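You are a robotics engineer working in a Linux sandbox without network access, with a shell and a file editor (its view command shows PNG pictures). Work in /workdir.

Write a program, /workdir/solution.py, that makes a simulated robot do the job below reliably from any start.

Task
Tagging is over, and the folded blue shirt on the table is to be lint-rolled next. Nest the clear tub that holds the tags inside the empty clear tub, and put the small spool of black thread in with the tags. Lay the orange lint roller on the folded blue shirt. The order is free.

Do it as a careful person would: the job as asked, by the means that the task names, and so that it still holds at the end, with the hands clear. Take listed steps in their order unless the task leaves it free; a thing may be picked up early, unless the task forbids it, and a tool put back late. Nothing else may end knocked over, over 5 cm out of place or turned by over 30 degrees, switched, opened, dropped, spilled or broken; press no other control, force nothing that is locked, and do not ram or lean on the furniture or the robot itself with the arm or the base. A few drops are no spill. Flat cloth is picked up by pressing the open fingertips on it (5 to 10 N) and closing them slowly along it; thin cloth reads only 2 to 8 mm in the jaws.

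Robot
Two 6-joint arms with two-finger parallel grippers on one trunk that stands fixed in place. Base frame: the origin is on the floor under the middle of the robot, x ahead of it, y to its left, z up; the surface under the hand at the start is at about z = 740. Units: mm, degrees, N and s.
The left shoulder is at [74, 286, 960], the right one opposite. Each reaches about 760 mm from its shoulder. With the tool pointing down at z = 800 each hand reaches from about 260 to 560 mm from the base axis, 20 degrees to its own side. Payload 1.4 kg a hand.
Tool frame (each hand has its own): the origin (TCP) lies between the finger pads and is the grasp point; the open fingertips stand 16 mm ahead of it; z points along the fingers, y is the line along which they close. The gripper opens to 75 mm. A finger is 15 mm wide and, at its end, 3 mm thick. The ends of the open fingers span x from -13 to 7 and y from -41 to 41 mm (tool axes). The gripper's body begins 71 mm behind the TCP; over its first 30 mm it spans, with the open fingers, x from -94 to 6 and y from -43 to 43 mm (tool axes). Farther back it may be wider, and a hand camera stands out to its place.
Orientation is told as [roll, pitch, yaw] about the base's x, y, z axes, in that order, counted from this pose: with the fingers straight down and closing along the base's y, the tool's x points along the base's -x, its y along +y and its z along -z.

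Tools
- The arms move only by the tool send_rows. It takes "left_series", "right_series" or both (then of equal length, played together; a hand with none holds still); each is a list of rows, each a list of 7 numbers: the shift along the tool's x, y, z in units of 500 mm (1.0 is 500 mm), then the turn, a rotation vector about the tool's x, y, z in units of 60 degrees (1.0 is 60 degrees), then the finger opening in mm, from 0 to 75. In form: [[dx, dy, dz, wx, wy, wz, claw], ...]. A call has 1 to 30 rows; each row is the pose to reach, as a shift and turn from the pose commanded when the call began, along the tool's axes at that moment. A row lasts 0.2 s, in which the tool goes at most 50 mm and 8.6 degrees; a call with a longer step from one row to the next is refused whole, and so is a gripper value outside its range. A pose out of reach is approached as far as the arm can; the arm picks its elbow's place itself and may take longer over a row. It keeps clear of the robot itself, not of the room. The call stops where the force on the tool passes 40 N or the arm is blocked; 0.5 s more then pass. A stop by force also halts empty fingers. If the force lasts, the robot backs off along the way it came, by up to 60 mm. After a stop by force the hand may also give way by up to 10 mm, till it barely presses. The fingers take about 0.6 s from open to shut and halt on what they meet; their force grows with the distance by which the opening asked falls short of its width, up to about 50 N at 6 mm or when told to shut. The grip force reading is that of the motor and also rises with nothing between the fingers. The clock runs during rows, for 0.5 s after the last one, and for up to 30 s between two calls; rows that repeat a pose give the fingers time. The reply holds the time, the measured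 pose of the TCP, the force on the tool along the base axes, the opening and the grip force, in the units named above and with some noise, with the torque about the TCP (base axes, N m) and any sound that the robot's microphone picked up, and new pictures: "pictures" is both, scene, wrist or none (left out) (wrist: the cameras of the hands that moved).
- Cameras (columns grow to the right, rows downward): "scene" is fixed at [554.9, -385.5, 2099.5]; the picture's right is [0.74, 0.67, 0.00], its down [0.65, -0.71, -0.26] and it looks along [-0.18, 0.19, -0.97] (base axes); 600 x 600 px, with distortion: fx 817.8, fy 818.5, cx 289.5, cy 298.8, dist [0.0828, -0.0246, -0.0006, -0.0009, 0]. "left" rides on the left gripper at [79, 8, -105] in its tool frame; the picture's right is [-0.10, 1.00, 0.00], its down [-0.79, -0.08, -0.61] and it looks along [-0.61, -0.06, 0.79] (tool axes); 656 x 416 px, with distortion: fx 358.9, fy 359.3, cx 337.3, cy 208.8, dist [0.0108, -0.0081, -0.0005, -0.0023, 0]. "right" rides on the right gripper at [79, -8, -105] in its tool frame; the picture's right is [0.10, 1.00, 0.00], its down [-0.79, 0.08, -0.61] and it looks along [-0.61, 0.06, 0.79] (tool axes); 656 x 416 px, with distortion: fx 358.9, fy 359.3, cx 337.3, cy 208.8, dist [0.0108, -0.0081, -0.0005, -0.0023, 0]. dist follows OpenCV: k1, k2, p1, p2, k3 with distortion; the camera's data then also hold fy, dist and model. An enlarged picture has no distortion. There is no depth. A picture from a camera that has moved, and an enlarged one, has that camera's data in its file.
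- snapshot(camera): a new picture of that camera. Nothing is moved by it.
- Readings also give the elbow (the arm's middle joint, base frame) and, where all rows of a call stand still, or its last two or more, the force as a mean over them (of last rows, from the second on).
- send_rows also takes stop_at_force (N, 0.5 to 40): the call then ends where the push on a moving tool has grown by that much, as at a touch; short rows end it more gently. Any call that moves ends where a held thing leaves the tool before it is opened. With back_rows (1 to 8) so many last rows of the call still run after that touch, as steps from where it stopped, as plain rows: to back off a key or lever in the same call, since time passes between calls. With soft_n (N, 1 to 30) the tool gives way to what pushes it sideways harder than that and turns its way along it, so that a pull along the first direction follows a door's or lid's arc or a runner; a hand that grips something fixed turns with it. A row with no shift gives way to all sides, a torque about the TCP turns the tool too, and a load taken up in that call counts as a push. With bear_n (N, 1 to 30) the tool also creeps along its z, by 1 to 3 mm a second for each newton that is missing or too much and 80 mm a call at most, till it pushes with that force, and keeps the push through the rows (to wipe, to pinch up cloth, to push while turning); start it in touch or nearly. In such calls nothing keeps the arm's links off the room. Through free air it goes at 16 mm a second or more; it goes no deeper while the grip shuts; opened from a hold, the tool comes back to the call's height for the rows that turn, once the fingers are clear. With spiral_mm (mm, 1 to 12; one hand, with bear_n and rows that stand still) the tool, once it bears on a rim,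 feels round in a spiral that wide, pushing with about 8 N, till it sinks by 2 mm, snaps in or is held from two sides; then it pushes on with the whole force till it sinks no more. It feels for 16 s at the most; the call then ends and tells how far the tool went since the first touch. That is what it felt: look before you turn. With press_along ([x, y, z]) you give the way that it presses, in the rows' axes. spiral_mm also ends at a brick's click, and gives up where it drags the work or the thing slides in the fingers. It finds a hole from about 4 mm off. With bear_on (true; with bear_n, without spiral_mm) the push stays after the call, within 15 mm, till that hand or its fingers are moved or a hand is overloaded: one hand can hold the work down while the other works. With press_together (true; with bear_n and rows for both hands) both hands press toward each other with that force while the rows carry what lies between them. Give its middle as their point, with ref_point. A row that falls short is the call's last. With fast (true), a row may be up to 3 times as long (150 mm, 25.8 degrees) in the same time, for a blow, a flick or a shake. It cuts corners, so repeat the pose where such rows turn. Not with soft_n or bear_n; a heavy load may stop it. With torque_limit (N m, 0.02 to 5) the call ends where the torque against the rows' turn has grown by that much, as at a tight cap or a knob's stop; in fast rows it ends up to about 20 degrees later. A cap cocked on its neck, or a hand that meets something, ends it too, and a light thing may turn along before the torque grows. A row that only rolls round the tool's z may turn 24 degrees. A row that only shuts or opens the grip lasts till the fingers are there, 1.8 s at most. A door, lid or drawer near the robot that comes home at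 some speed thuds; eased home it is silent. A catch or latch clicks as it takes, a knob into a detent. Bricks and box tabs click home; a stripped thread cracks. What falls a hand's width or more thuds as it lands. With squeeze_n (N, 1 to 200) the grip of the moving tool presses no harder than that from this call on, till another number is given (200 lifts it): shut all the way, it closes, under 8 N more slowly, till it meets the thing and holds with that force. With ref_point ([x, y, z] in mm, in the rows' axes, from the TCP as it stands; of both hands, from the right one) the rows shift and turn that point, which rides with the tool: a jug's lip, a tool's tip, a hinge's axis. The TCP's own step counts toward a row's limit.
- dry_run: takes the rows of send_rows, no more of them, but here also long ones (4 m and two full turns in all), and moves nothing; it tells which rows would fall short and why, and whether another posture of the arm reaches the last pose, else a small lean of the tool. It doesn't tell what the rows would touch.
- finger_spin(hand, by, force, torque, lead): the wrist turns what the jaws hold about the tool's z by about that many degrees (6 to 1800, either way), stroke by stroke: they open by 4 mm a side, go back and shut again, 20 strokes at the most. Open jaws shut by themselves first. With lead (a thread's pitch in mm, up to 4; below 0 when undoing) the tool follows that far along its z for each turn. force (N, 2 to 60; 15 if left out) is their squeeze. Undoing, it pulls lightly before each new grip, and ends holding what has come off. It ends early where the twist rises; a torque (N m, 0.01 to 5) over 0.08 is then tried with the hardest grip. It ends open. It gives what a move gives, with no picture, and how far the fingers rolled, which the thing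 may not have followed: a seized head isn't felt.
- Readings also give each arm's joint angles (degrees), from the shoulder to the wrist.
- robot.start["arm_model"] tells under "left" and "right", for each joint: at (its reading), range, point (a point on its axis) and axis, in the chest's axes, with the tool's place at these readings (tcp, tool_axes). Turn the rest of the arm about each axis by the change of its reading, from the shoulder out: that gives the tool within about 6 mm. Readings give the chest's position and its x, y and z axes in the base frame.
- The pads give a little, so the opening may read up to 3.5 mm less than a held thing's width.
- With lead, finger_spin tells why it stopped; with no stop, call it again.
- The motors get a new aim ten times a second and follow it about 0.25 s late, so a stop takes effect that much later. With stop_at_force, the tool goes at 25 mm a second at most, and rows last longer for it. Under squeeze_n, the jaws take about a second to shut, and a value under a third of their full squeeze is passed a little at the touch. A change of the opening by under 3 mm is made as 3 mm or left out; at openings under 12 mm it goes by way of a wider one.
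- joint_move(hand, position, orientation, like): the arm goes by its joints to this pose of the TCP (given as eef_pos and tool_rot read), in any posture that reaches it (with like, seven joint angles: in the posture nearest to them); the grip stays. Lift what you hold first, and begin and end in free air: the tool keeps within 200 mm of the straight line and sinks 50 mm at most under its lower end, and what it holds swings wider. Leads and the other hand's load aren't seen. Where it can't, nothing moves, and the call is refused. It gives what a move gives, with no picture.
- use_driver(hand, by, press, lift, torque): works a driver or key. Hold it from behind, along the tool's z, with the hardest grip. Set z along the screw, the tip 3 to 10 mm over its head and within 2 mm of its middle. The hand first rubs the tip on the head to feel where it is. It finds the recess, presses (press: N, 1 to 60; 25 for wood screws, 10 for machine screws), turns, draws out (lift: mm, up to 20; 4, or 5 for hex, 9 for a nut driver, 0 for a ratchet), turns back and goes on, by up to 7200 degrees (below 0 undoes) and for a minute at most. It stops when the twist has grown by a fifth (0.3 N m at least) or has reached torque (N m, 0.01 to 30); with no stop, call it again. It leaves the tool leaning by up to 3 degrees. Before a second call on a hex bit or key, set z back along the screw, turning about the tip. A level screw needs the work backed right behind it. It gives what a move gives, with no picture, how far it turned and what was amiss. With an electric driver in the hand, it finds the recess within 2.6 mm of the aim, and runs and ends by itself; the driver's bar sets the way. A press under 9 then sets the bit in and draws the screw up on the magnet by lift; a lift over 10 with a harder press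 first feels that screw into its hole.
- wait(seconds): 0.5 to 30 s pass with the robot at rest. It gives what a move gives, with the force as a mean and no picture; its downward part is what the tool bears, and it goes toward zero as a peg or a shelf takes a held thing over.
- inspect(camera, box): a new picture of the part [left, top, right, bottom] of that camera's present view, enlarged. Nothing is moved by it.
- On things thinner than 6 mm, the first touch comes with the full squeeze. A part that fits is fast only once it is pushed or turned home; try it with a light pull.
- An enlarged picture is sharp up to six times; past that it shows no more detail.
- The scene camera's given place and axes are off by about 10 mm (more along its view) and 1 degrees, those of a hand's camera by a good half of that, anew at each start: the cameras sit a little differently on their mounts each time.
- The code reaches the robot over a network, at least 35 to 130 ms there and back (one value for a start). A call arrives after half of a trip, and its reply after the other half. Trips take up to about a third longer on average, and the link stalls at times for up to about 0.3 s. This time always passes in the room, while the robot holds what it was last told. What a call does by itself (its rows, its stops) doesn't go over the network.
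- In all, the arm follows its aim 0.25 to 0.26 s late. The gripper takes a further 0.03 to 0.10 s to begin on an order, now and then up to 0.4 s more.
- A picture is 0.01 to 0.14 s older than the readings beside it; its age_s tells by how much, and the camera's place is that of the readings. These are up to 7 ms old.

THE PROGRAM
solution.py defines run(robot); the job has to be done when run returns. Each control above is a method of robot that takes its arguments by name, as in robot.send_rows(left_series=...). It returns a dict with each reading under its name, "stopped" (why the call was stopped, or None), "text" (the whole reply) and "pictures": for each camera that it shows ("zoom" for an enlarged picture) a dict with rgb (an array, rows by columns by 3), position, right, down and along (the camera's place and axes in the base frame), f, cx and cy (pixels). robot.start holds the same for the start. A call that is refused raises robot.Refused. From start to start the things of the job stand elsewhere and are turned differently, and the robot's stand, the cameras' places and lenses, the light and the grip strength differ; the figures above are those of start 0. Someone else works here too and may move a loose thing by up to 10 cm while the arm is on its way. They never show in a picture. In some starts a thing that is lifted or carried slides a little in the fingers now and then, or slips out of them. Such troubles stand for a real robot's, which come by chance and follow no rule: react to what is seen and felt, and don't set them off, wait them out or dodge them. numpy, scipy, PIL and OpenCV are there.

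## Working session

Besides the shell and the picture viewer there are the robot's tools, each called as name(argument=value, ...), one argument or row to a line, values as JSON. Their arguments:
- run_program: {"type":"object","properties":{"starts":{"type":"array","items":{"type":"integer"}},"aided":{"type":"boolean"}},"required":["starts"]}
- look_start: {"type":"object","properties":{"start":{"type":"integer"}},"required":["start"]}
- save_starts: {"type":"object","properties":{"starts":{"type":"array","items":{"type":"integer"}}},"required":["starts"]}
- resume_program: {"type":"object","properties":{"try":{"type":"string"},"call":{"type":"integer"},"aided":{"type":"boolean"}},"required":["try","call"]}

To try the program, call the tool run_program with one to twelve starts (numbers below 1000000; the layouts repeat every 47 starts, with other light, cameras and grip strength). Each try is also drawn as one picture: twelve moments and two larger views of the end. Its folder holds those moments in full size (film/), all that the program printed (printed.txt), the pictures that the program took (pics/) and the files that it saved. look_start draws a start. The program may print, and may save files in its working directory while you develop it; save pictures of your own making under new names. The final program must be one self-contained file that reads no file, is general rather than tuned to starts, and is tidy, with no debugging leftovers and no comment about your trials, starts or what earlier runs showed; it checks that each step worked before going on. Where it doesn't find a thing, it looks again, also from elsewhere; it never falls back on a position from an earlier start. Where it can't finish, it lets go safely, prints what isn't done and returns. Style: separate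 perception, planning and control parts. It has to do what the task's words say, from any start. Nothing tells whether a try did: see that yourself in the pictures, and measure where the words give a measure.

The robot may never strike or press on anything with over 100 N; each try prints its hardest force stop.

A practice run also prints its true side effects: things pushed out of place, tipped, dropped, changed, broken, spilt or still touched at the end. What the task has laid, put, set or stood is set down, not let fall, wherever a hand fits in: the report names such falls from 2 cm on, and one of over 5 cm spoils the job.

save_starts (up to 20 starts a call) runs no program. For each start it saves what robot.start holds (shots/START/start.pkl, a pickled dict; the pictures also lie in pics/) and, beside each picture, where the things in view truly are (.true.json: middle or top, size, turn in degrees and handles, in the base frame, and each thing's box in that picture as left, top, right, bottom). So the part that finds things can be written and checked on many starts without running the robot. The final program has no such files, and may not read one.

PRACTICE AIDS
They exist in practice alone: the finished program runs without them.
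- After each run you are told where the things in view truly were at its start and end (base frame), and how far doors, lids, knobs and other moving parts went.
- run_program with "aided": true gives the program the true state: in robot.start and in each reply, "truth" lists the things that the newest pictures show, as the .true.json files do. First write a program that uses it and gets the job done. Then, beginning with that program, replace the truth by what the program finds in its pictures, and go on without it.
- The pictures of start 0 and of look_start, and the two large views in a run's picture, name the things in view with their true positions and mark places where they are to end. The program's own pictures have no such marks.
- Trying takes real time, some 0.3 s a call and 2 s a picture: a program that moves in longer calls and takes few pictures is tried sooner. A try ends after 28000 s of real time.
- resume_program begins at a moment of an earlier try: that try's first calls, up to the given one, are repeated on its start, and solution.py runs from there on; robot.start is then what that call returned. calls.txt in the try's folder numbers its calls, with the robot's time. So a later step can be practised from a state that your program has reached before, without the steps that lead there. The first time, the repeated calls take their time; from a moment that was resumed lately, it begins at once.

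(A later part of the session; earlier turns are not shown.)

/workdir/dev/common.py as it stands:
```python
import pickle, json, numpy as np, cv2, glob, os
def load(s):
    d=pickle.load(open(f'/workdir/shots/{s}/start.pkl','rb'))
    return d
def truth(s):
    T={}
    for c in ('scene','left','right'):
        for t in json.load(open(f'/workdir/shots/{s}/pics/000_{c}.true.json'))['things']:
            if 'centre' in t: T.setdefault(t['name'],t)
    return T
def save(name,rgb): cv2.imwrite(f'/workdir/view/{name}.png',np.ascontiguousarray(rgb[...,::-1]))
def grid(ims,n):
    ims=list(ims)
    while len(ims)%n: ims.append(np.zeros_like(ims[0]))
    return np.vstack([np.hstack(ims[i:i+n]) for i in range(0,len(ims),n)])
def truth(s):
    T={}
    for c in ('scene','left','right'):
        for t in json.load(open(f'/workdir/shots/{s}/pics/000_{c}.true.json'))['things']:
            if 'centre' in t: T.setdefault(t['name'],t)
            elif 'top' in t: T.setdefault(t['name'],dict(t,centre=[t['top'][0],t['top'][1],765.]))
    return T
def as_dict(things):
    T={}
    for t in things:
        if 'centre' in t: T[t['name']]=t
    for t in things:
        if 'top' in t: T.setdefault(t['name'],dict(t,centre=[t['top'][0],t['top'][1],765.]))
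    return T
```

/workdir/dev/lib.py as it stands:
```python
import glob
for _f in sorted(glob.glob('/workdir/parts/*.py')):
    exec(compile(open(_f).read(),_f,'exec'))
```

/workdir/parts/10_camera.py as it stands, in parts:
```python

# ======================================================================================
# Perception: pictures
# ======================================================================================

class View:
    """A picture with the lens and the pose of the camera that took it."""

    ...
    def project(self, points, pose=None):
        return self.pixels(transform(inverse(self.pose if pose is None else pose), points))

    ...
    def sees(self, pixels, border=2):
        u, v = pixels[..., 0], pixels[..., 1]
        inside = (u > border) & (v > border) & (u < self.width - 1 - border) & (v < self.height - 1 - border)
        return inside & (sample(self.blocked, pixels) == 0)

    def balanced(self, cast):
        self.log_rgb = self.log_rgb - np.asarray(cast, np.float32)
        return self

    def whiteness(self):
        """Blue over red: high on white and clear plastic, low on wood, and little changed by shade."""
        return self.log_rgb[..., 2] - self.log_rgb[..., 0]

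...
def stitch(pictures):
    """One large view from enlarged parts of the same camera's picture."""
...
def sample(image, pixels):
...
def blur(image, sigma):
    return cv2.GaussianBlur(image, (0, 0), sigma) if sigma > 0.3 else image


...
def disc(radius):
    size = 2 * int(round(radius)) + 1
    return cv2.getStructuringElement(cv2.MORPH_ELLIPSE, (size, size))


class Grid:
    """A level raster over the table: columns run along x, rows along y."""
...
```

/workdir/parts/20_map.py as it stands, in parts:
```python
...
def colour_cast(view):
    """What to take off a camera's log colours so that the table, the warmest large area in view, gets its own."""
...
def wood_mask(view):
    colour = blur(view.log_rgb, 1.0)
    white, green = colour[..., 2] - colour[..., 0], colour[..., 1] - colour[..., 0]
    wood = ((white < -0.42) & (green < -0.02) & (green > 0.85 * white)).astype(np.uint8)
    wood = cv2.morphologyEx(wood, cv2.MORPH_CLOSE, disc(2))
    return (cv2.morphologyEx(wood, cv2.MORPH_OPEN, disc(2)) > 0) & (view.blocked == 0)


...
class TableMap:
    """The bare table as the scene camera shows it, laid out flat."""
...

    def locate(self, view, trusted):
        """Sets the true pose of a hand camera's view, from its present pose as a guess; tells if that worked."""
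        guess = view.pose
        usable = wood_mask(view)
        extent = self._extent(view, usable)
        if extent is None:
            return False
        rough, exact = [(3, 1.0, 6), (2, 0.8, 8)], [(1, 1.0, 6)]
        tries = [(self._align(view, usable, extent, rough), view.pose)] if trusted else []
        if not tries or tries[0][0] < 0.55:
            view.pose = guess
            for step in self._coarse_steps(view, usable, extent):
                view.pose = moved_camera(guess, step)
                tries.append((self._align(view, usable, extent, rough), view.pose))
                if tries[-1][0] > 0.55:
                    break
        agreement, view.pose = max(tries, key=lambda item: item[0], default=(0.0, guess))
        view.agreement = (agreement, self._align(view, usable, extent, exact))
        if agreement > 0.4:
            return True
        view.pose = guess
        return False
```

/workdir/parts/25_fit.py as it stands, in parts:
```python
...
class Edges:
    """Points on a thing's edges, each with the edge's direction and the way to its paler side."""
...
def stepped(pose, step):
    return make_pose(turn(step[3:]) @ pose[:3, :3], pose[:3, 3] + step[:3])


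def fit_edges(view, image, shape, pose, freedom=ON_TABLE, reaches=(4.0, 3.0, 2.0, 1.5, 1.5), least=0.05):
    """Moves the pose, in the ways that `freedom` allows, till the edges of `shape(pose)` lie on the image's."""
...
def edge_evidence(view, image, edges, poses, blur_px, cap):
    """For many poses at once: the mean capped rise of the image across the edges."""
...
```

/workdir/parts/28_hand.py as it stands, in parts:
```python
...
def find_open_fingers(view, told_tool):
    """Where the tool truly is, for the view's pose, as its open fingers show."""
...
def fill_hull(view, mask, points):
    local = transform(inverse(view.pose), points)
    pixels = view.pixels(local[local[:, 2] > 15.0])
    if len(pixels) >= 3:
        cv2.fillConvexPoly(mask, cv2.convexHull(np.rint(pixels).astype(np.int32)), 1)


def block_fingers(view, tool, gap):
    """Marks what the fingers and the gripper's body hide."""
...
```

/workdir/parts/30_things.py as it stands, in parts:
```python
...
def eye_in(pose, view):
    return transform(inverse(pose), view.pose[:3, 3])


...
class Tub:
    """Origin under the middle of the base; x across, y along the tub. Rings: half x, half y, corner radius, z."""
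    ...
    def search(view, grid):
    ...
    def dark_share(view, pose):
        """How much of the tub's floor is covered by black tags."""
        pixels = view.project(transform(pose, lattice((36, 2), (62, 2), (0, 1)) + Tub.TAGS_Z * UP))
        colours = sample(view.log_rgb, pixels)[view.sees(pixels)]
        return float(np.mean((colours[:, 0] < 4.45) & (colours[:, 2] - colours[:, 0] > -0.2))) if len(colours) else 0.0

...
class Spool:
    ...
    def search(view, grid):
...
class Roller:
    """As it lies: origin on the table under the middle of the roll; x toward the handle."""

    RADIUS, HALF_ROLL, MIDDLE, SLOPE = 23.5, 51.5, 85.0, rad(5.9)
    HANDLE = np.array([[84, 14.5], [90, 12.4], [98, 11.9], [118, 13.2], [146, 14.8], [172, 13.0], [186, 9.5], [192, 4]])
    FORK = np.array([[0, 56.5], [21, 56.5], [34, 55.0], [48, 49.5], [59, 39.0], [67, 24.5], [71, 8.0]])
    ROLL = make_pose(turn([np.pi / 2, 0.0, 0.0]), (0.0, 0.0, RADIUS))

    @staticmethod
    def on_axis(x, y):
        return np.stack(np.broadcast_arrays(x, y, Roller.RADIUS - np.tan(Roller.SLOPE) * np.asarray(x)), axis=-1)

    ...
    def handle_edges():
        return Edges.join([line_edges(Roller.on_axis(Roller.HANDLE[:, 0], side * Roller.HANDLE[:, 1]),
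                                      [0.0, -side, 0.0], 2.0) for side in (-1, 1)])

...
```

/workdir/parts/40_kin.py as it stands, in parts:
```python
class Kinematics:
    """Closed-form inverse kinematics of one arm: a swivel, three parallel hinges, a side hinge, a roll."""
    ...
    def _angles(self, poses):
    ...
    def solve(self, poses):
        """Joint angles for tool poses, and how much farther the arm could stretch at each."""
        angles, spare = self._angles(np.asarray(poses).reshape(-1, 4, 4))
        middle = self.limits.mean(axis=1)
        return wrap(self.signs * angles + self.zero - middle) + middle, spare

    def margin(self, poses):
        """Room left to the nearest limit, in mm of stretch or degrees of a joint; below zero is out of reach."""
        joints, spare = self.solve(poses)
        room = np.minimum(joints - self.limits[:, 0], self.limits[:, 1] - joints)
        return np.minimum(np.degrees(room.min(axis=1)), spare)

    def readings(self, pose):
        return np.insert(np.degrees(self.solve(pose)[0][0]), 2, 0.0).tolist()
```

View /workdir/view/a.png

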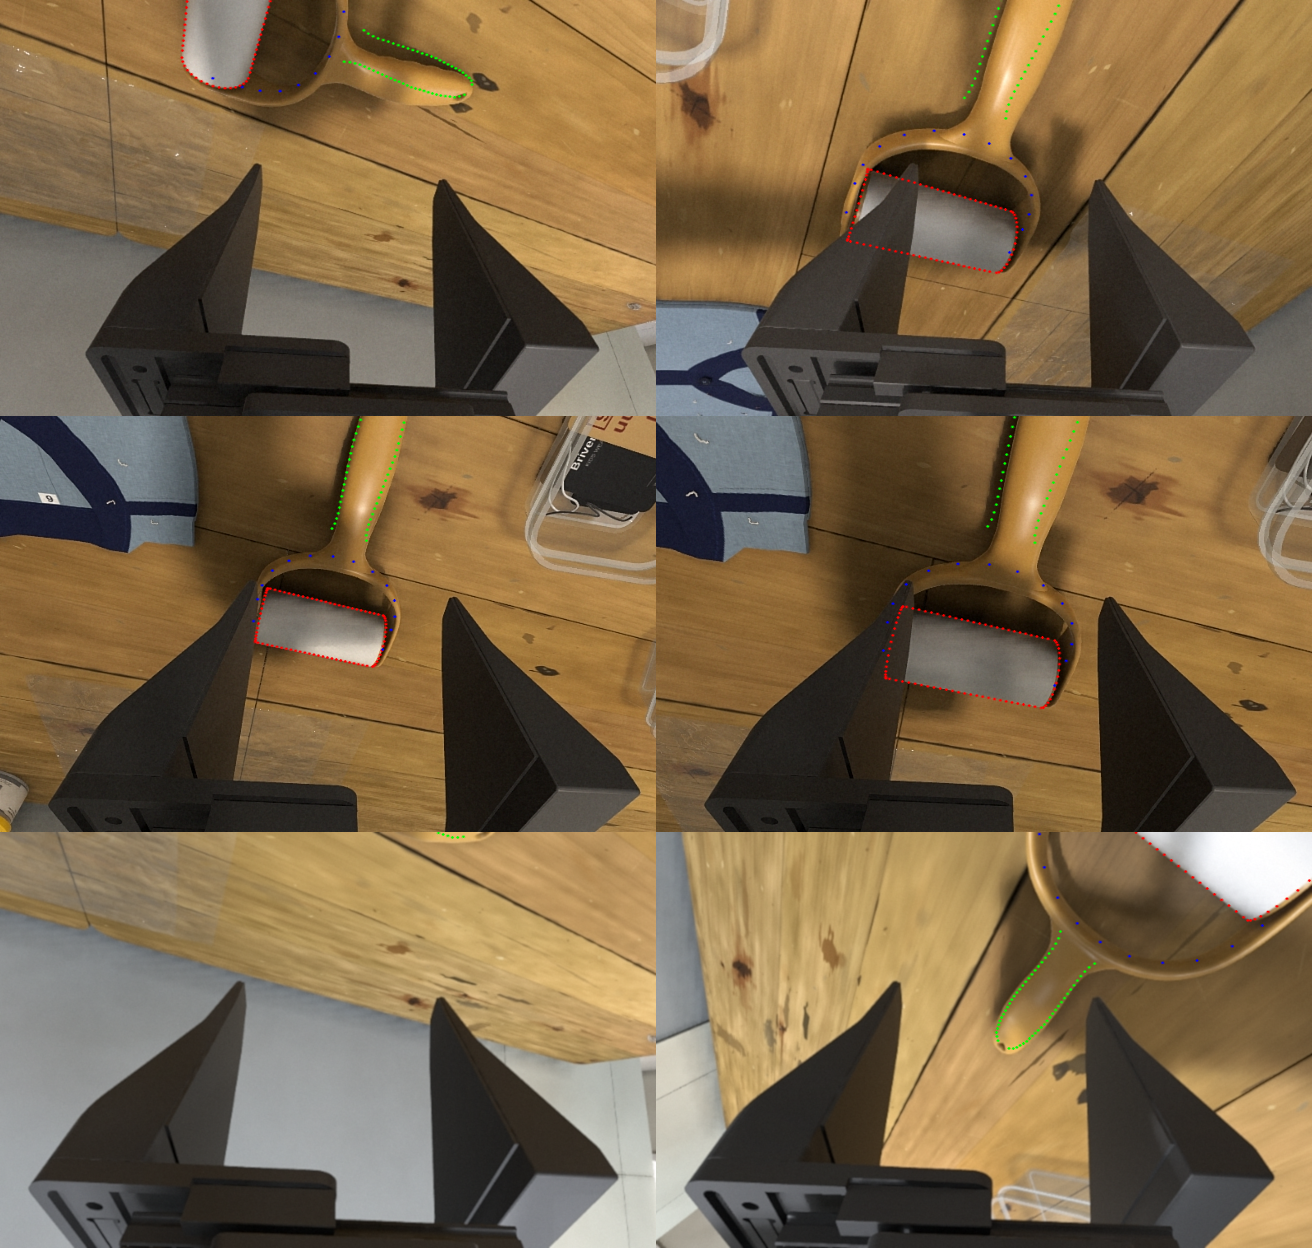

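```bash
cd /workdir
cat > dev/t9.py <<'E'
import sys,time; sys.path.insert(0,'/workdir/dev')
from common import *
from lib import *
from t8 import draw
np.set_printoptions(precision=2,suppress=True,linewidth=200)
obs=[]
for s in (0,3,7,9,12):
    D=pickle.load(open(f'/workdir/dev/d{s}.pkl','rb')); T=D['T']
    v=stitch([e['pic'] for e in D['log'] if e['kind']=='tile']); v.balanced(colour_cast(v)); g=Grid([50,-800],[950,750],2.0)
    F=[f for f in Tub.search(v,g) if f.share>.55]; v.pose=raised(v.pose,TABLE_Z-np.mean([f.pose[2,3] for f in F]))
    M=TableMap(v); R=max(Roller.search(v,g),key=lambda f:f.share).pose
    for e in D['log']:
        if e['kind']!='wrist': continue
        w=View(e['pic']); w.balanced(colour_cast(w)); f=find_open_fingers(w,read_tool_pose(e['read'],e['hand'])); e['tool_in_cam']=inverse(w.pose)@f.pose; e['fshare']=f.share
        block_fingers(w,f.pose,75); ok=M.locate(w,False); e['pose']=w.pose; e['ok']=ok
        if not ok: print('no',s,e['name'],w.agreement); continue
        px=w.project(transform(R,Roller.handle_edges().points))
        if w.sees(px).mean()>.5 and np.linalg.norm(w.pose[:3,3]-transform(R,[120,0,15]))<330:
            c=blur(w.log_rgb,.8); obs.append((w,R,np.sqrt(sum((np.gradient(c,axis=a)**2).sum(axis=2) for a in (0,1)))))
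    pickle.dump(D,open(f'/workdir/dev/d{s}.pkl','wb'))
print(len(obs))
def sil(w,R,x,hw,z,th):
    e=eye_in(R,w); d=np.array([e[1]/hw,(e[2]-z)/th]); b=np.arctan2(d[1],d[0]); sp=np.arccos(1/np.linalg.norm(d))
    return np.array([[x,hw*np.cos(a),z+th*np.sin(a)] for a in (b-sp,b+sp)])
for x in (90,98,108,118,132,146,160,172,184):
    hw0=np.interp(x,*Roller.HANDLE.T); best=[]
    for z in np.arange(8,26,.5):
      for th in np.arange(7,18,.5):
        sc=0
        for w,R,G in obs:
            px=w.project(transform(R,np.vstack([sil(w,R,x+dx,hw0,z,th) for dx in (-2,0,2)]))); sc+=(np.minimum(sample(G,px),.08)*w.sees(px)).sum()
        best.append((sc,z,th))
    print(x,hw0,np.array(sorted(best)[-1]))
E
python3 dev/t9.py
```

```text
9
90 12.4 [1.92 8.   7.  ]
98 11.9 [ 2.46  9.5  14.5 ]
108 12.55 [ 2.56 12.   16.  ]
118 13.2 [ 2.9  8.5 10. ]
132 14.0 [ 3.1 25.5 17.5]
146 14.8 [ 2.98 25.5  11.5 ]
160 13.830769230769231 [ 2.34 20.5   9.5 ]
172 13.0 [ 1.97 16.    7.  ]
184 10.0 [2.24 9.   8.  ]
```

```bash
cd /workdir; python3 - <<'E'
p='/workdir/parts/40_kin.py'; s=open(p).read()
s='''
# ======================================================================================
# Planning: the arms
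# ======================================================================================

'''+s.rstrip()+'''

    def jacobian(self, pose):
        """Shift and turn of the tool, in base axes, for a turn of each joint."""
        swivel, lift, bend = self._angles(pose[None])[0][0][:3]
        outward = np.array([np.cos(swivel), np.sin(swivel), 0.0])
        across, wrist = np.cross(UP, outward), transform(pose, self.wrist_in_tool)
        shoulder = np.append(self.base, self.shoulder[1]) + self.shoulder[0] * outward
        elbow = shoulder + self.upper_arm * (np.cos(lift) * outward - np.sin(lift) * UP)
        hinge = elbow + self.forearm * (np.cos(lift + bend) * outward - np.sin(lift + bend) * UP)
        axes = self.signs[:, None] * [UP, across, across, across, unit(np.cross(pose[:3, 2], across)), pose[:3, 2]]
        points = np.array([np.append(self.base, 0.0), shoulder, elbow, hinge, wrist, wrist])
        return np.hstack([np.cross(axes, pose[:3, 3] - points), axes]).T


def step_between(start, end):
    return np.concatenate([end[:3, 3] - start[:3, 3], turn_vector(end[:3, :3] @ start[:3, :3].T)])


class Calibration:
    """How the tool's true pose on the table map differs from its reading.

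    The difference is a small shift, turn and scale of the map plus an offset of each joint, both learnt from
    the located pictures, plus whatever the newest picture of that hand leaves unexplained.
    """

    MIDDLE = np.array([450.0, 0.0, TABLE_Z])
    SPREAD = np.concatenate([[30.0, 30.0, 2.0], rad([0.3, 0.3, 1.0]), [0.005], rad([1.5] * 12)])
    NOISE = np.concatenate([[1.5] * 3, rad([0.3] * 3)])

    def __init__(self, kinematics):
        self.kinematics = kinematics
        self.normal, self.moment = np.diag(self.SPREAD ** -2.0), np.zeros(len(self.SPREAD))
        self.values = np.zeros(len(self.SPREAD))
        self.newest = {}

    def _slopes(self, hand, read):
        slopes, arm = np.zeros((6, len(self.SPREAD))), read[:3, 3] - self.MIDDLE
        slopes[:, :6] = np.eye(6)
        slopes[:3, 3:6] = np.cross(np.eye(3), arm).T
        slopes[:3, 6] = arm
        first = 7 + 6 * HANDS.index(hand)
        slopes[:, first:first + 6] = self.kinematics[hand].jacobian(read)
        return slopes

    def learn(self, hand, read, true):
        slopes = self._slopes(hand, read) / self.NOISE[:, None]
        self.normal += slopes.T @ slopes
        self.moment += slopes.T @ (step_between(read, true) / self.NOISE)
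        self.values = np.linalg.solve(self.normal, self.moment)
        self.newest[hand] = (read, true)

    def _error(self, hand, read):
        error = self._slopes(hand, read) @ self.values
        if hand in self.newest:
            then, true = self.newest[hand]
            distance, angle = gap_between(then, read)
            left_over = step_between(then, true) - self._slopes(hand, then) @ self.values
            error = error + left_over * np.exp(-(distance / 300.0) ** 2 - (angle / rad(70)) ** 2)
        return error

    def true_pose(self, hand, read):
        return stepped(read, self._error(hand, read))

    def read_pose(self, hand, true):
        read = self.in_base(true)
        for _ in range(3):
            read = stepped(true, -self._error(hand, read))
        return read

    def in_base(self, poses):
        """Poses on the map as poses in the robot's base frame."""
        rotation = turn(self.values[3:6])
        return inverse(make_pose(rotation, self.values[:3] + self.MIDDLE - rotation @ self.MIDDLE)) @ poses

'''
open(p,'w').write(s)
E
cat > dev/t10.py <<'E'
import sys,time; sys.path.insert(0,'/workdir/dev')
from common import *
from lib import *
np.set_printoptions(precision=1,suppress=True,linewidth=200)
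for s in (0,7,12):
    D=pickle.load(open(f'/workdir/dev/d{s}.pkl','rb')); K={h:Kinematics(D['start'],h) for h in HANDS}; C=Calibration(K)
    W=[e for e in D['log'] if e['kind']=='wrist' and e['ok']]
    for e in W:
        h=e['hand']; tic=[x['tool_in_cam'] for x in W if x['hand']==h]; M=tic[0].copy(); M[:3,3]=np.median([t[:3,3] for t in tic],axis=0)
        read=read_tool_pose(e['read'],h); true=e['pose']@M
        r=step_between(C.true_pose(h,read),true); C.learn(h,read,true)
        print(s,h,e['name'][:6],r[:3],np.degrees(r[3:]),' cmd-read',np.degrees(K[h].solve(e['cmd'])[0]-K[h].solve(read)[0])[0])
    print(C.values[:3],np.degrees(C.values[3:6]),np.degrees(C.values[7:]))
E
python3 dev/t10.py
```

```text
0 right thread [ 15.7 -35.8   4.8] [0.9 1.7 0.8]  cmd-read [ 0.3 -0.6  0.5 -0.1  0.4 -0.1]
0 right thread [0.8 3.4 2.1] [0.2 0.4 0.4]  cmd-read [-0.3  0.5  0.5 -0.3  0.1  0.4]
0 right tag tu [ 1.4 -0.3 -5.4] [-0.8 -0.8  0.3]  cmd-read [-0.1  0.6 -0.7  0.3  0.5 -0.4]
0 right tag tu [-0.4  0.   0. ] [-0.6  0.4  0.1]  cmd-read [-0.2  0.6  0.3 -0.1  0.2 -0. ]
0 right lint r [-0.5 -0.2 -1.4] [-0.2 -0.1  0.3]  cmd-read [-0.3  1.4 -2.   1.5 -0.2 -0.3]
0 right lint r [0.2 2.5 0.7] [-0.   0.5  0.3]  cmd-read [-0.2  1.  -0.7  0.6 -0.3  0.3]
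0 right folded [ 2.8 -5.6  3.8] [ 0.4 -0.6 -0.4]  cmd-read [ 0.1 -0.6  1.2 -0.1 -0.6 -0.1]
0 right folded [-1.7  1.1 -4.3] [ 0.7 -0.   0.1]  cmd-read [ 0.3  0.7  0.1  0.2 -0.3 -0.1]
0 left tag tu [-10.1  12.5  -1.9] [2.1 2.2 2.5]  cmd-read [-0.   0.6 -0.  -0.1  0.2 -0.3]
0 left tag tu [ 0.3  1.3 -1.3] [0.  0.  0.1]  cmd-read [-0.2  0.5 -0.5 -0.2  0.2 -0.4]
0 left lower  [ 5.9 -1.4  2.3] [-0.2 -0.7  0.4]  cmd-read [ 0.1 -0.8  0.2  0.6 -0.2  0.2]
0 left lower  [0.  0.4 0.7] [ 0.  -0.  -0.1]  cmd-read [ 0.2  0.7 -0.8  0.  -0.2  0.1]
[ 23.2 -33.5   2.5] [-0.4 -0.8  0.9] [-0.2  0.4 -0.3  2.6 -0.2  2.1 -0.3  0.7 -0.6  2.8 -0.8 -0.6]
7 right thread [7.4 0.6 3.6] [-1.  -2.4 -1.9]  cmd-read [ 0.2 -0.7  0.7 -0.2  0.4  0.5]
7 right thread [-0.8  1.3  0.1] [-0.   0.1 -0.1]  cmd-read [ 0.3  0.4  0.5 -0.4  0.4  0.5]
7 right tag tu [-4.7  1.7 -2.2] [-0.5 -0.3  0.3]  cmd-read [-0.   0.5 -0.5  0.2  0.5  0.8]
7 right tag tu [-0.5  0.4 -0.3] [-0.5  0.6 -0.1]  cmd-read [ 0.   0.7  0.3 -0.3  0.5  0.5]
7 right folded [ 2.8 -0.5 -3. ] [ 0.5 -0.1  0. ]  cmd-read [ 0.1  0.4 -0.3  0.1 -0.3 -0.1]
7 right folded [-0.8  0.1 -1.3] [ 0.  -0.1 -0.2]  cmd-read [ 0.1  0.3  0.  -0.6 -0.4 -0. ]
7 left tag tu [ 5.3  3.2 -1.4] [-0.8  0.9  4.2]  cmd-read [-0.1  0.7 -0.2 -0.1  0.2 -0.2]
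7 left tag tu [ 1.4 -1.  -0.5] [ 0.9 -0.   0.3]  cmd-read [-0.3 -1.2  0.5 -0.2 -0.3  0.2]
7 left lower  [ 4.4 -0.6  2.1] [-0.4 -0.4  0.3]  cmd-read [-0.  -0.9  0.3  0.3  0.2 -0.3]
7 left lower  [ 2.  -0.9  1.1] [ 0.4 -0.2  0.1]  cmd-read [-0.3  0.6  0.3 -0.2  0.1  0.2]
[-1.4  3.4  2.1] [ 0.1 -0.4 -0. ] [-0.8  1.1 -1.9  0.8  0.5  3.7  0.2  0.2 -1.  -1.2  0.6  2.1]
12 right thread [ 7.3 -8.   2.6] [-0.5  1.4  2.1]  cmd-read [ 0.3 -0.3  0.2  0.   0.6 -0.2]
12 right thread [ 0.7 -0.3  0.4] [-0.1  0.  -0.2]  cmd-read [ 0.2  0.6  0.2  0.1  0.6 -0.1]
12 right tag tu [3.5 0.7 0.9] [-1.   0.1  0.1]  cmd-read [ 0.  -0.3 -0.7  0.2  0.1 -0.4]
12 right tag tu [-0.2 -1.3 -0. ] [-0.1 -0.   0.1]  cmd-read [ 0.   0.7 -0.3 -0.2  0.2 -0.2]
12 right lint r [-4.  -0.1 -2.2] [-0.3  0.6  0.3]  cmd-read [-0.   0.6 -0.5 -0.1 -0.  -0. ]
12 right lint r [ 0.4  0.2 -0.5] [-0.5  0.4  0. ]  cmd-read [ 0.2  1.  -0.6  0.4  0.2 -0.3]
12 right folded [ 0.4 -1.9  0.1] [ 0.7  0.  -0. ]  cmd-read [-0.1 -0.9  0.6 -0.2 -0.3  0.2]
12 right folded [ 0.9  1.9 -0.8] [ 0.  -0.1  0. ]  cmd-read [ 0.1  0.3 -0.3 -0.5 -0.4  0.3]
12 left tag tu [-1.4  7.7  0.3] [ 3.5  0.4 -3. ]  cmd-read [-0.1  0.8 -0.8  0.4  0.3 -0.4]
12 left tag tu [ 1.4  2.5 -0.6] [-0.  -0.1 -0.2]  cmd-read [-0.1  0.7  0.2 -0.5 -0.1  0.1]
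12 left lower  [-0.7  4.2  1. ] [-0.4 -0.3  0.3]  cmd-read [ 0.2 -0.8  0.5  0.4 -0.3 -0.2]
12 left lower  [ 0.3  1.1 -0.4] [-0.2 -0.1  0.3]  cmd-read [ 0.4 -0.4  0.4 -0.3 -0.1 -0.2]
[18.  -7.7  2.2] [-0.1 -0.7 -0.2] [ 0.   0.4 -0.5  2.8  0.7 -2.6  0.6  0.7 -0.9  2.9  0.5 -1.8]
```

```bash
cd /workdir; cat > parts/60_arm.py <<'E'

# ======================================================================================
# Control: one arm with its gripper and camera
# ======================================================================================

class Arm:
    """Moves the tool to true poses on the table map, and takes located pictures."""

    USUAL_LAG = rad([0.2, 0.5, 0.4, 0.25, 0.3, 0.25])
    MOST_LAG = rad(2.5)

    def __init__(self, robot, hand, calibration):
        self.robot, self.hand, self.calibration = robot, hand, calibration
        self.kinematics = calibration.kinematics[hand]
        self.reply = robot.start
        self.commanded = self.read()
        self.opening = WIDE_OPEN
        self.lag = np.array([-self.USUAL_LAG, self.USUAL_LAG])     # of each joint, turning down and up
        self.told_mount = inverse(View(robot.start["pictures"][hand]).read_pose) @ self.read()
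        self.mount_shifts, self.cast = [], None

    def read(self):
        return read_tool_pose(self.reply, self.hand)

    def pose(self):
        return self.calibration.true_pose(self.hand, self.read())

    def gap(self):
        return self.reply[self.hand + "_finger_gap"]

    def mount(self):
        """The tool's pose in the camera's axes."""
        return shifted(self.told_mount, np.median(self.mount_shifts, axis=0) if self.mount_shifts else 0.0)

    def swing_to(self, pose):
        """Goes by the joints, for free air only; tells if the robot found a way."""
        read = self.calibration.read_pose(self.hand, pose)
        angles = Rotation.from_matrix(read[:3, :3] @ FINGERS_DOWN).as_euler("xyz", degrees=True)
        try:
            self.reply = self.robot.joint_move(hand=self.hand, position=read[:3, 3].tolist(),
                                               orientation=angles.tolist(), like=self.kinematics.readings(read))
        except self.robot.Refused:
            return False
        self.commanded = self.read() if self.reply["stopped"] else read
        return not self.reply["stopped"]

    def _send(self, commands, **options):
        for first in range(0, len(commands), 30):
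            rows = []
            for command in commands[first:first + 30]:
                relative = inverse(self.commanded) @ command
                rows.append([*(relative[:3, 3] / 500.0), *(turn_vector(relative[:3, :3]) / rad(60)), self.opening])
            self.reply = self.robot.send_rows(**{self.hand + "_series": np.array(rows).tolist()}, **options)
            if self.reply["stopped"]:
                self.commanded = self.read()
                return False
            self.commanded = command
        return True

    def follow(self, waypoints, step=25.0, **options):
        """Goes along straight legs at `step` mm a row, leading each joint by what its friction holds it back."""
        path = [self.read()]
        for waypoint in waypoints:
            start, end = path[-1], self.calibration.read_pose(self.hand, waypoint)
            distance, angle = gap_between(start, end)
            count = int(np.ceil(max(distance / step, angle / rad(0.2 * step), 1e-3)))
            path += [blend(start, end, (k + 1) / count) for k in range(count)]
        joints = self.kinematics.solve(path)[0]
        ways = np.clip(np.diff(joints, axis=0) / rad(0.08), -1.0, 1.0)
        leads = self.lag.mean(axis=0) + ways * (self.lag[1] - self.lag[0]) / 2
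        commands = [self.commanded]
        for pose, lead in zip(path[1:], leads):
            command = stepped(pose, self.kinematics.jacobian(pose) @ lead)
            distance, angle = gap_between(commands[-1], command)
            count = int(np.ceil(max(distance / 48.0, angle / rad(8.2), 1e-3)))
            commands += [blend(commands[-1], command, (k + 1) / count) for k in range(count)]
        if not self._send(commands[1:] + commands[-1:], **options):
            return False
        behind = np.clip(joints[-1] + leads[-1] - self.kinematics.solve(self.read())[0][0], -self.MOST_LAG, self.MOST_LAG)
        self.lag[0] = np.where(ways[-1] <= -1.0, behind, np.minimum(self.lag[0], behind))
        self.lag[1] = np.where(ways[-1] >= 1.0, behind, np.maximum(self.lag[1], behind))
        return True

    def move_to(self, pose, step=25.0, within=1.0, tries=4):
        """Goes straight to the pose and corrects what is left over."""
        for _ in range(tries):
            if not self.follow([pose], step):
                return False
            distance, angle = gap_between(self.pose(), pose)
            if distance < within and angle < rad(0.6 * within):
                break
        return True

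    def set_fingers(self, opening, **options):
        self.opening = opening
        return self._send([self.commanded], **options)

    def look(self, table, hidden=()):
        """A picture from the hand with its true pose; `hidden` holds bodies that cover the table in it."""
        view = View(self.robot.snapshot(camera=self.hand)["pictures"][self.hand])
        view.pose = self.pose() @ inverse(self.mount())
        if self.gap() > WIDE_OPEN - 0.5 and len(self.mount_shifts) < 5:
            fit = find_open_fingers(view, view.pose @ self.told_mount)
            if fit.share > 0.75:
                self.mount_shifts.append((inverse(view.pose) @ fit.pose)[:3, 3] - self.told_mount[:3, 3])
                view.pose = self.pose() @ inverse(self.mount())
        block_fingers(view, view.pose @ self.mount(), self.gap())
        view.balanced(colour_cast(view) if self.cast is None else self.cast)
        view.located = table.locate(view, self.cast is not None, hidden)
        if view.located and self.mount_shifts:
            self.calibration.learn(self.hand, self.read(), view.pose @ self.mount())
            if self.cast is None:
                self.cast = np.median(np.log(view.rgb[::8, ::8] + 8.0) - view.log_rgb[::8, ::8], axis=(0, 1))
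        return view

E
python3 - <<'E'
p='/workdir/parts/20_map.py'; s=open(p).read()
s=s.replace('def locate(self, view, trusted):','def locate(self, view, trusted, hidden=()):')
s=s.replace('''        usable = wood_mask(view)
''','''        covered = np.zeros_like(view.blocked)
        for body in hidden:
            fill_hull(view, covered, body)
        usable = wood_mask(view) & (cv2.dilate(covered, disc(5)) == 0)
''')
open(p,'w').write(s)
p='/workdir/parts/30_things.py'; s=open(p).read()
s=s.replace("85.0, rad(5.9)","85.0, rad(3.5)")
open(p,'w').write(s)
E
cat > dev/exp.py <<'E'
import sys; sys.path.insert(0,'/workdir/dev')
from lib import *
from common import as_dict
import pickle
np.set_printoptions(precision=1,suppress=True,linewidth=200)
def down(yaw,lean=0.,lean_dir=0.):
    return turn(lean*np.array([np.sin(lean_dir),-np.cos(lean_dir),0]))@turn([0,0,yaw])@FINGERS_DOWN
def setup(robot):
    st=robot.start; K={h:Kinematics(st,h) for h in HANDS}; C=Calibration(K); A={h:Arm(robot,h,C) for h in HANDS}
    for h,s in (('left',1),('right',-1)): A[h].swing_to(make_pose(down(s*rad(70)),[160,s*570,990]))
    v=stitch([robot.inspect(camera='scene',box=[j*195,i*195,j*195+210,i*195+210])['pictures']['zoom'] for i in range(3) for j in range(3)])
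    v.balanced(colour_cast(v)); g=Grid([50,-800],[950,750],2.0)
    F=[f for f in Tub.search(v,g) if f.share>.55]; v.pose=raised(v.pose,TABLE_Z-np.mean([f.pose[2,3] for f in F]))
    F=sorted([Tub.fit(v,levelled(raised(f.pose,0)),9,ON_TABLE) for f in F],key=lambda f:-Tub.dark_share(v,f.pose))
    return A,C,TableMap(v),v,g,F[0].pose,F[1].pose
def desc(P): return f'{P[:3,3]} rot {np.degrees(turn_vector(P[:3,:3]))}'
def tr(r,n):
    t=as_dict(r.get('truth',[])).get(n,{}); return {k:t.get(k) for k in ('centre','yaw','tilt','foot_top_z')}
E
cat > solution.py <<'E'
import sys; sys.path.insert(0,'/workdir/dev')
from exp import *
import time
def run(robot):
    t0=time.time(); A,C,M,v,g,tag,low=setup(robot); print('setup',time.time()-t0)
    a=A['left']; log=[]
    # pinch the long wall nearest to the left arm
    best=None
    for k in (0,1):
        P=tag@flat_pose(0,0,np.pi*k,0)
        for flip in (1,-1):
            G=make_pose(np.array([[0,flip,0],[flip,0,0],[0,0,-1.]]).T,[60.3,0,51+16-12])
            m=a.kinematics.margin(P@G)[0]; print(k,flip,m)
            if best is None or m>best[0]: best=(m,P,G)
    _,tag,G=best
    a.swing_to(raised(tag@G,110)); w=a.look(M); print(w.agreement)
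    for h in (40,15):
        a.move_to(raised(tag@G,h)); print('err',step_between(a.pose(),raised(tag@G,h))[:3]); w=a.look(M,[transform(tag,Tub.body())]); f=Tub.fit(w,tag); print(w.agreement,desc(f.pose),f.share,f.in_view,'err',step_between(a.pose(),raised(tag@G,h))[:3]); tag=f.pose
        a.set_fingers(24.)
    for i in range(3):
        a.follow([tag@G],8); print('err',step_between(a.pose(),tag@G)[:3],np.degrees(a.lag).round(2).tolist())
    w=a.look(M,[transform(tag,Tub.body())]); f=Tub.fit(w,tag); print('open',desc(inverse(inverse(f.pose)@w.pose@a.mount())@G),f.share); log.append(w)
    def held(name):
        w=a.look(M,[transform(a.pose()@inverse(G),Tub.body())]); tool=w.pose@a.mount(); log.append(w)
        cand=np.array([tool@make_pose(np.eye(3),[0,0,4+dz])@make_pose(turn([ax,ay,0]))@make_pose(np.eye(3),[0,dy,-4])@inverse(G) for ax in rad(np.arange(-24,25,1.5)) for ay in rad(np.arange(-6,7,2)) for dz in (-3,0,3) for dy in (-2,0,2)])
        E=Tub.EDGES; sc=edge_evidence(w,w.whiteness(),Edges(E.points[::2],E.along[::2],E.paler[::2]),cand,3,.12)
        f=fit_edges(w,blur(w.whiteness(),.7),Tub.shape,cand[sc.argmax()],FREE)
        r=robot.snapshot(camera='scene')
        print(name,'gap',a.gap(),a.reply['left_grip_force'],'tool in tub',desc(inverse(G)@inverse(f.pose)@tool),round(f.share,2),round(f.in_view,2),'tub z/tilt',f.pose[2,3].round(1),np.degrees(tilt_of(f.pose)).round(1),tr(r,'tag tub'),a.reply['left_ft_force'],r['text'][:0])
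        return inverse(f.pose)@tool
    a.set_fingers(0.,squeeze_n=25); held('shut')
    a.follow([raised(tag@G,25)],8); held('up')
    a.reply=robot.wait(seconds=5); held('5s')
    a.follow([raised(tag@G,75)],12); H=held('up75')
    cands=[low@flat_pose(0,0,np.pi*k,0) for k in (0,1)]; low=max(cands,key=lambda p:a.kinematics.margin(p@H)[0]-np.degrees(gap_between(p,tag)[1])*.2)
    a.move_to(raised(low,65)@H); H=held('over')
    w=log[-1]; f=Tub.fit(w,low,freedom=ON_TABLE); print('low',desc(inverse(low)@f.pose),f.share,f.in_view)
    if f.share>.4: low=f.pose
    for z in (65,45,30,22,17,14,11):
        a.move_to(raised(low,z)@H,8,tries=2); held(f'z{z}')
    a.set_fingers(20.); held('open')
    a.follow([raised(a.pose(),60)],10); w=a.look(M); log.append(w)
    pickle.dump([(w.rgb,w.pose) for w in log],open('log.pkl','wb'))
    print('total',time.time()-t0)
E
```

```text
(no output)
```

run_program(
  starts=[0],
  aided=true,
)

```text
start 0: the program ran to its end; ended at 64 s after 77 calls; force stops 0; side effects: none; picture: runs/005_start0/film.png
truly, at the start (base frame, mm): tag tub middle [369.0, -82.0, 765.0], turned 87.0 degrees; lower plastic tub top [417.0, 193.0, 742.0], turned 118.0 degrees; thread spool middle [317.0, -341.0, 761.0], turned -66.0 degrees; tag tub top [369.0, -82.0, 742.0], turned 87.0 degrees; lint roller middle [576.0, -113.0, 763.0], turned -179.0 degrees; folded blue shirt middle [403.0, -481.0, 742.0], its own corners [[510.0, -437.0, 741.0], [518.0, -489.0, 741.0], [484.0, -393.0, 742.0], [508.0, -538.0, 743.0]], 30% lying open; tag string middle [333.0, -49.0, 748.0]; hank of tag string middle [314.0, -88.0, 753.0]; bare black tag card middle [353.0, -70.0, 746.0], turned 86.0 degrees; bare black tag card middle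 [351.0, -70.0, 745.0], turned 90.0 degrees; strung brown hang tag middle [358.0, -82.0, 747.0], turned -8.0 degrees; bare black tag card middle [381.0, -71.0, 743.0], turned 88.0 degrees; strung black hang tag middle [392.0, -83.0, 747.0], turned 173.0 degrees; tag string middle [412.0, -113.0, 746.0]; lower plastic tub middle [417.0, 193.0, 765.0], turned 118.0 degrees; length of tag string middle [430.0, -79.0, 744.0]
truly, at the end (base frame, mm): tag tub middle [417.0, 190.0, 781.0], turned 116.0 degrees; lower plastic tub top [418.0, 188.0, 742.0], turned 116.0 degrees; thread spool middle [317.0, -341.0, 761.0], turned -66.0 degrees; tag tub top [417.0, 190.0, 758.0], turned 116.0 degrees; lint roller middle [576.0, -113.0, 763.0], turned -179.0 degrees; folded blue shirt middle [403.0, -481.0, 742.0], its own corners [[510.0, -437.0, 741.0], [518.0, -489.0, 741.0], [484.0, -393.0, 742.0], [508.0, -538.0, 743.0]], 30% lying open; tag string middle [369.0, 203.0, 765.0]; bare black tag card middle [417.0, 208.0, 761.0], turned 116.0 degrees; bare black tag card middle [396.0, 198.0, 762.0], turned 116.0 degrees; bare black tag card middle [400.0, 200.0, 760.0], turned 115.0 degrees; bare black tag card middle [422.0, 210.0, 759.0], turned 115.0 degrees; bare black tag card middle [394.0, 196.0, 761.0], turned 117.0 degrees; strung brown hang tag middle [407.0, 185.0, 764.0], turned 21.0 degrees; strung black hang tag middle [438.0, 200.0, 764.0], turned -160.0 degrees; lower plastic tub middle [418.0, 188.0, 765.0], turned 116.0 degrees; hank of tag string middle [369.0, 163.0, 769.0]
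 0.39 tub z/tilt 745.9 9.7 {'centre': [370.0, -74.0, 775.0], 'yaw': 88.0, 'tilt': 12, 'foot_top_z': [737.0, 813.0]} [-0.2, 0.3, -2.8] 
5s gap 5.3 23.9 tool in tub [-1.5 -0.6 -2. ] rot [10.6  0.6  0.9] 0.88 0.39 tub z/tilt 746.5 10.1 {'centre': [371.0, -74.0, 775.0], 'yaw': 88.0, 'tilt': 13, 'foot_top_z': [737.0, 814.0]} [1.9, -0.5, -2.3] 
up75 gap 5.3 23.8 tool in tub [-0.8 -0.2 -3.3] rot [10.3  0.6  0.9] 0.81 0.39 tub z/tilt 802.3 9.8 {'centre': [371.0, -75.0, 833.0], 'yaw': 87.0, 'tilt': 13, 'foot_top_z': [794.0, 872.0]} [-0.2, -0.2, -3.1] 
over gap 5.3 23.6 tool in tub [-0.7  0.2  2.5] rot [13.2  0.1  0.4] 0.87 0.39 tub z/tilt 812.3 2.7 {'centre': [417.0, 195.0, 839.0], 'yaw': 117.0, 'tilt': 3, 'foot_top_z': [808.0, 870.0]} [-0.3, -0.9, -2.6] 
low [-1.1  0.6  0. ] rot [ 0.   0.  -0.6] 0.4866666666666667 0.528169014084507
z65 gap 5.3 23.4 tool in tub [-1.9 -0.3  6.4] rot [14.9 -0.2  0.1] 0.88 0.39 tub z/tilt 806.3 2.1 {'centre': [416.0, 194.0, 830.0], 'yaw': 117.0, 'tilt': 1, 'foot_top_z': [804.0, 857.0]} [-3.1, -1.0, -0.1] 
z45 gap 5.3 23.2 tool in tub [-1.6 -1.2 -2.6] rot [10.7  0.5  0.8] 0.9 0.39 tub z/tilt 782.2 2.6 {'centre': [415.0, 196.0, 811.0], 'yaw': 117.0, 'tilt': 1, 'foot_top_z': [785.0, 837.0]} [0.4, -0.1, 1.0] 
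z30 gap 5.3 23.8 tool in tub [-1.5  0.6  3.9] rot [14.3  0.1  0.5] 0.87 0.39 tub z/tilt 768.8 1.0 {'centre': [415.0, 196.0, 795.0], 'yaw': 117.0, 'tilt': 1, 'foot_top_z': [768.0, 821.0]} [-2.7, -0.7, -0.1] 
z22 gap 5.3 23.2 tool in tub [-2.1  0.6  3.9] rot [14.5  0.4  0.6] 0.8 0.39 tub z/tilt 760.8 1.4 {'centre': [416.0, 195.0, 787.0], 'yaw': 117.0, 'tilt': 1, 'foot_top_z': [760.0, 813.0]} [4.9, -0.1, -1.6] 
z17 gap 5.3 23.6 tool in tub [-2.  -3.  -2.8] rot [10.3  0.2  0.6] 0.86 0.39 tub z/tilt 755.2 2.9 {'centre': [414.0, 195.0, 784.0], 'yaw': 117.0, 'tilt': 1, 'foot_top_z': [757.0, 811.0]} [-3.3, 0.7, 1.1] 
z14 gap 5.3 23.6 tool in tub [-1.  -2.6 -3.7] rot [10.1  0.1  0.5] 0.88 0.4 tub z/tilt 752.9 3.5 {'centre': [416.0, 195.0, 782.0], 'yaw': 117.0, 'tilt': 1, 'foot_top_z': [756.0, 809.0]} [0.0, 0.2, 4.3] 
z11 gap 5.3 23.8 tool in tub [-0.9 -2.7 -3.6] rot [10.   0.   0.4] 0.87 0.39 tub z/tilt 751.3 3.7 {'centre': [416.0, 194.0, 781.0], 'yaw': 117.0, 'tilt': 1, 'foot_top_z': [754.0, 807.0]} [-2.2, 2.0, 7.5] 
open gap 20.2 0.0 tool in tub [0.4 2.4 0.7] rot [ 8.3 -0.1 -1.1] 0.63 0.52 tub z/tilt 750.1 5.3 {'centre': [417.0, 190.0, 781.0], 'yaw': 116.0, 'tilt': 0, 'foot_top_z': [756.0, 807.0]} [-0.6, 1.0, 2.8] 
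total 248.36166644096375
```

```bash
cd /workdir
head -22 runs/005_start0/printed.txt | cut -c1-250; python3 -c "
import sys; sys.path.insert(0,'dev')
from common import *
L=pickle.load(open('runs/005_start0/log.pkl','rb'))
save('a',grid([L[i][0] for i in (0,2,6,-1)],2))"
```

```text
setup 15.66361403465271
0 1 17.27054897176282
0 -1 -11.581772755965611
1 1 -19.98545051630265
1 -1 -70.38616387242087
(0.940618564521416, 0.8995215957554077)
err [ 0.2 -0.   0.5]
(0.6062180687649885, 0.6696819032788107) [ 386.4 -118.5  737.6] rot [-0.8  1.4 87.6] 0.8670886075949367 0.5563380281690141 err [  7.3 -14.1  -0.7]
err [ 0.9 -0.2  0.1]
(0.8219818119379372, 0.8288521036736713) [ 385.  -117.8  738.2] rot [-0.7  0.6 88.1] 0.8356164383561644 0.5140845070422535 err [ 2.2 -0.1  0.2]
err [ 0.9  0.8 -0.6] [[-0.36, -0.73, -0.14, -0.76, -0.26, -0.25], [0.21, 0.48, 0.89, 0.06, 0.1, 0.32]]
err [ 1.  -1.3  3. ] [[-0.25, -0.78, -0.14, -0.24, -0.1, -0.25], [0.21, 0.48, 0.21, 0.06, 0.1, 0.32]]
err [ 2.5 -1.2  2.8] [[-0.25, -0.78, -0.73, -0.24, -0.1, -0.29], [0.1, 0.48, 0.21, 0.26, 0.09, 0.32]]
open [-2.  -2.4 -3.8] rot [ 0.4 -0.3  0.2] 0.8
shut gap 5.8 30.8 tool in tub [-3.1 -1.2  3.7] rot [10.4  0.5  0.2] 0.94 0.37 tub z/tilt 745.8 7.4 {'centre': [370.0, -83.0, 771.0], 'yaw': 87.0, 'tilt': 7, 'foot_top_z': [738.0, 804.0]} [3.8, -4.0, 1.5] 
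up gap 5.3 24.5 tool in tub [-0.9 -0.5 -2.2] rot [10.1  0.6  0.7] 0.87 0.39 tub z/tilt 745.9 9.7 {'centre': [370.0, -74.0, 775.0], 'yaw': 88.0, 'tilt': 12, 'foot_top_z': [737.0, 813.0]} [-0.2, 0.3, -2.8] 
5s gap 5.3 23.9 tool in tub [-1.5 -0.6 -2. ] rot [10.6  0.6  0.9] 0.88 0.39 tub z/tilt 746.5 10.1 {'centre': [371.0, -74.0, 775.0], 'yaw': 88.0, 'tilt': 13, 'foot_top_z': [737.0, 814.0]} [1.9, -0.5, -2.3] 
up75 gap 5.3 23.8 tool in tub [-0.8 -0.2 -3.3] rot [10.3  0.6  0.9] 0.81 0.39 tub z/tilt 802.3 9.8 {'centre': [371.0, -75.0, 833.0], 'yaw': 87.0, 'tilt': 13, 'foot_top_z': [794.0, 872.0]} [-0.2, -0.2, -3.1] 
over gap 5.3 23.6 tool in tub [-0.7  0.2  2.5] rot [13.2  0.1  0.4] 0.87 0.39 tub z/tilt 812.3 2.7 {'centre': [417.0, 195.0, 839.0], 'yaw': 117.0, 'tilt': 3, 'foot_top_z': [808.0, 870.0]} [-0.3, -0.9, -2.6] 
low [-1.1  0.6  0. ] rot [ 0.   0.  -0.6] 0.4866666666666667 0.528169014084507
z65 gap 5.3 23.4 tool in tub [-1.9 -0.3  6.4] rot [14.9 -0.2  0.1] 0.88 0.39 tub z/tilt 806.3 2.1 {'centre': [416.0, 194.0, 830.0], 'yaw': 117.0, 'tilt': 1, 'foot_top_z': [804.0, 857.0]} [-3.1, -1.0, -0.1] 
z45 gap 5.3 23.2 tool in tub [-1.6 -1.2 -2.6] rot [10.7  0.5  0.8] 0.9 0.39 tub z/tilt 782.2 2.6 {'centre': [415.0, 196.0, 811.0], 'yaw': 117.0, 'tilt': 1, 'foot_top_z': [785.0, 837.0]} [0.4, -0.1, 1.0] 
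```

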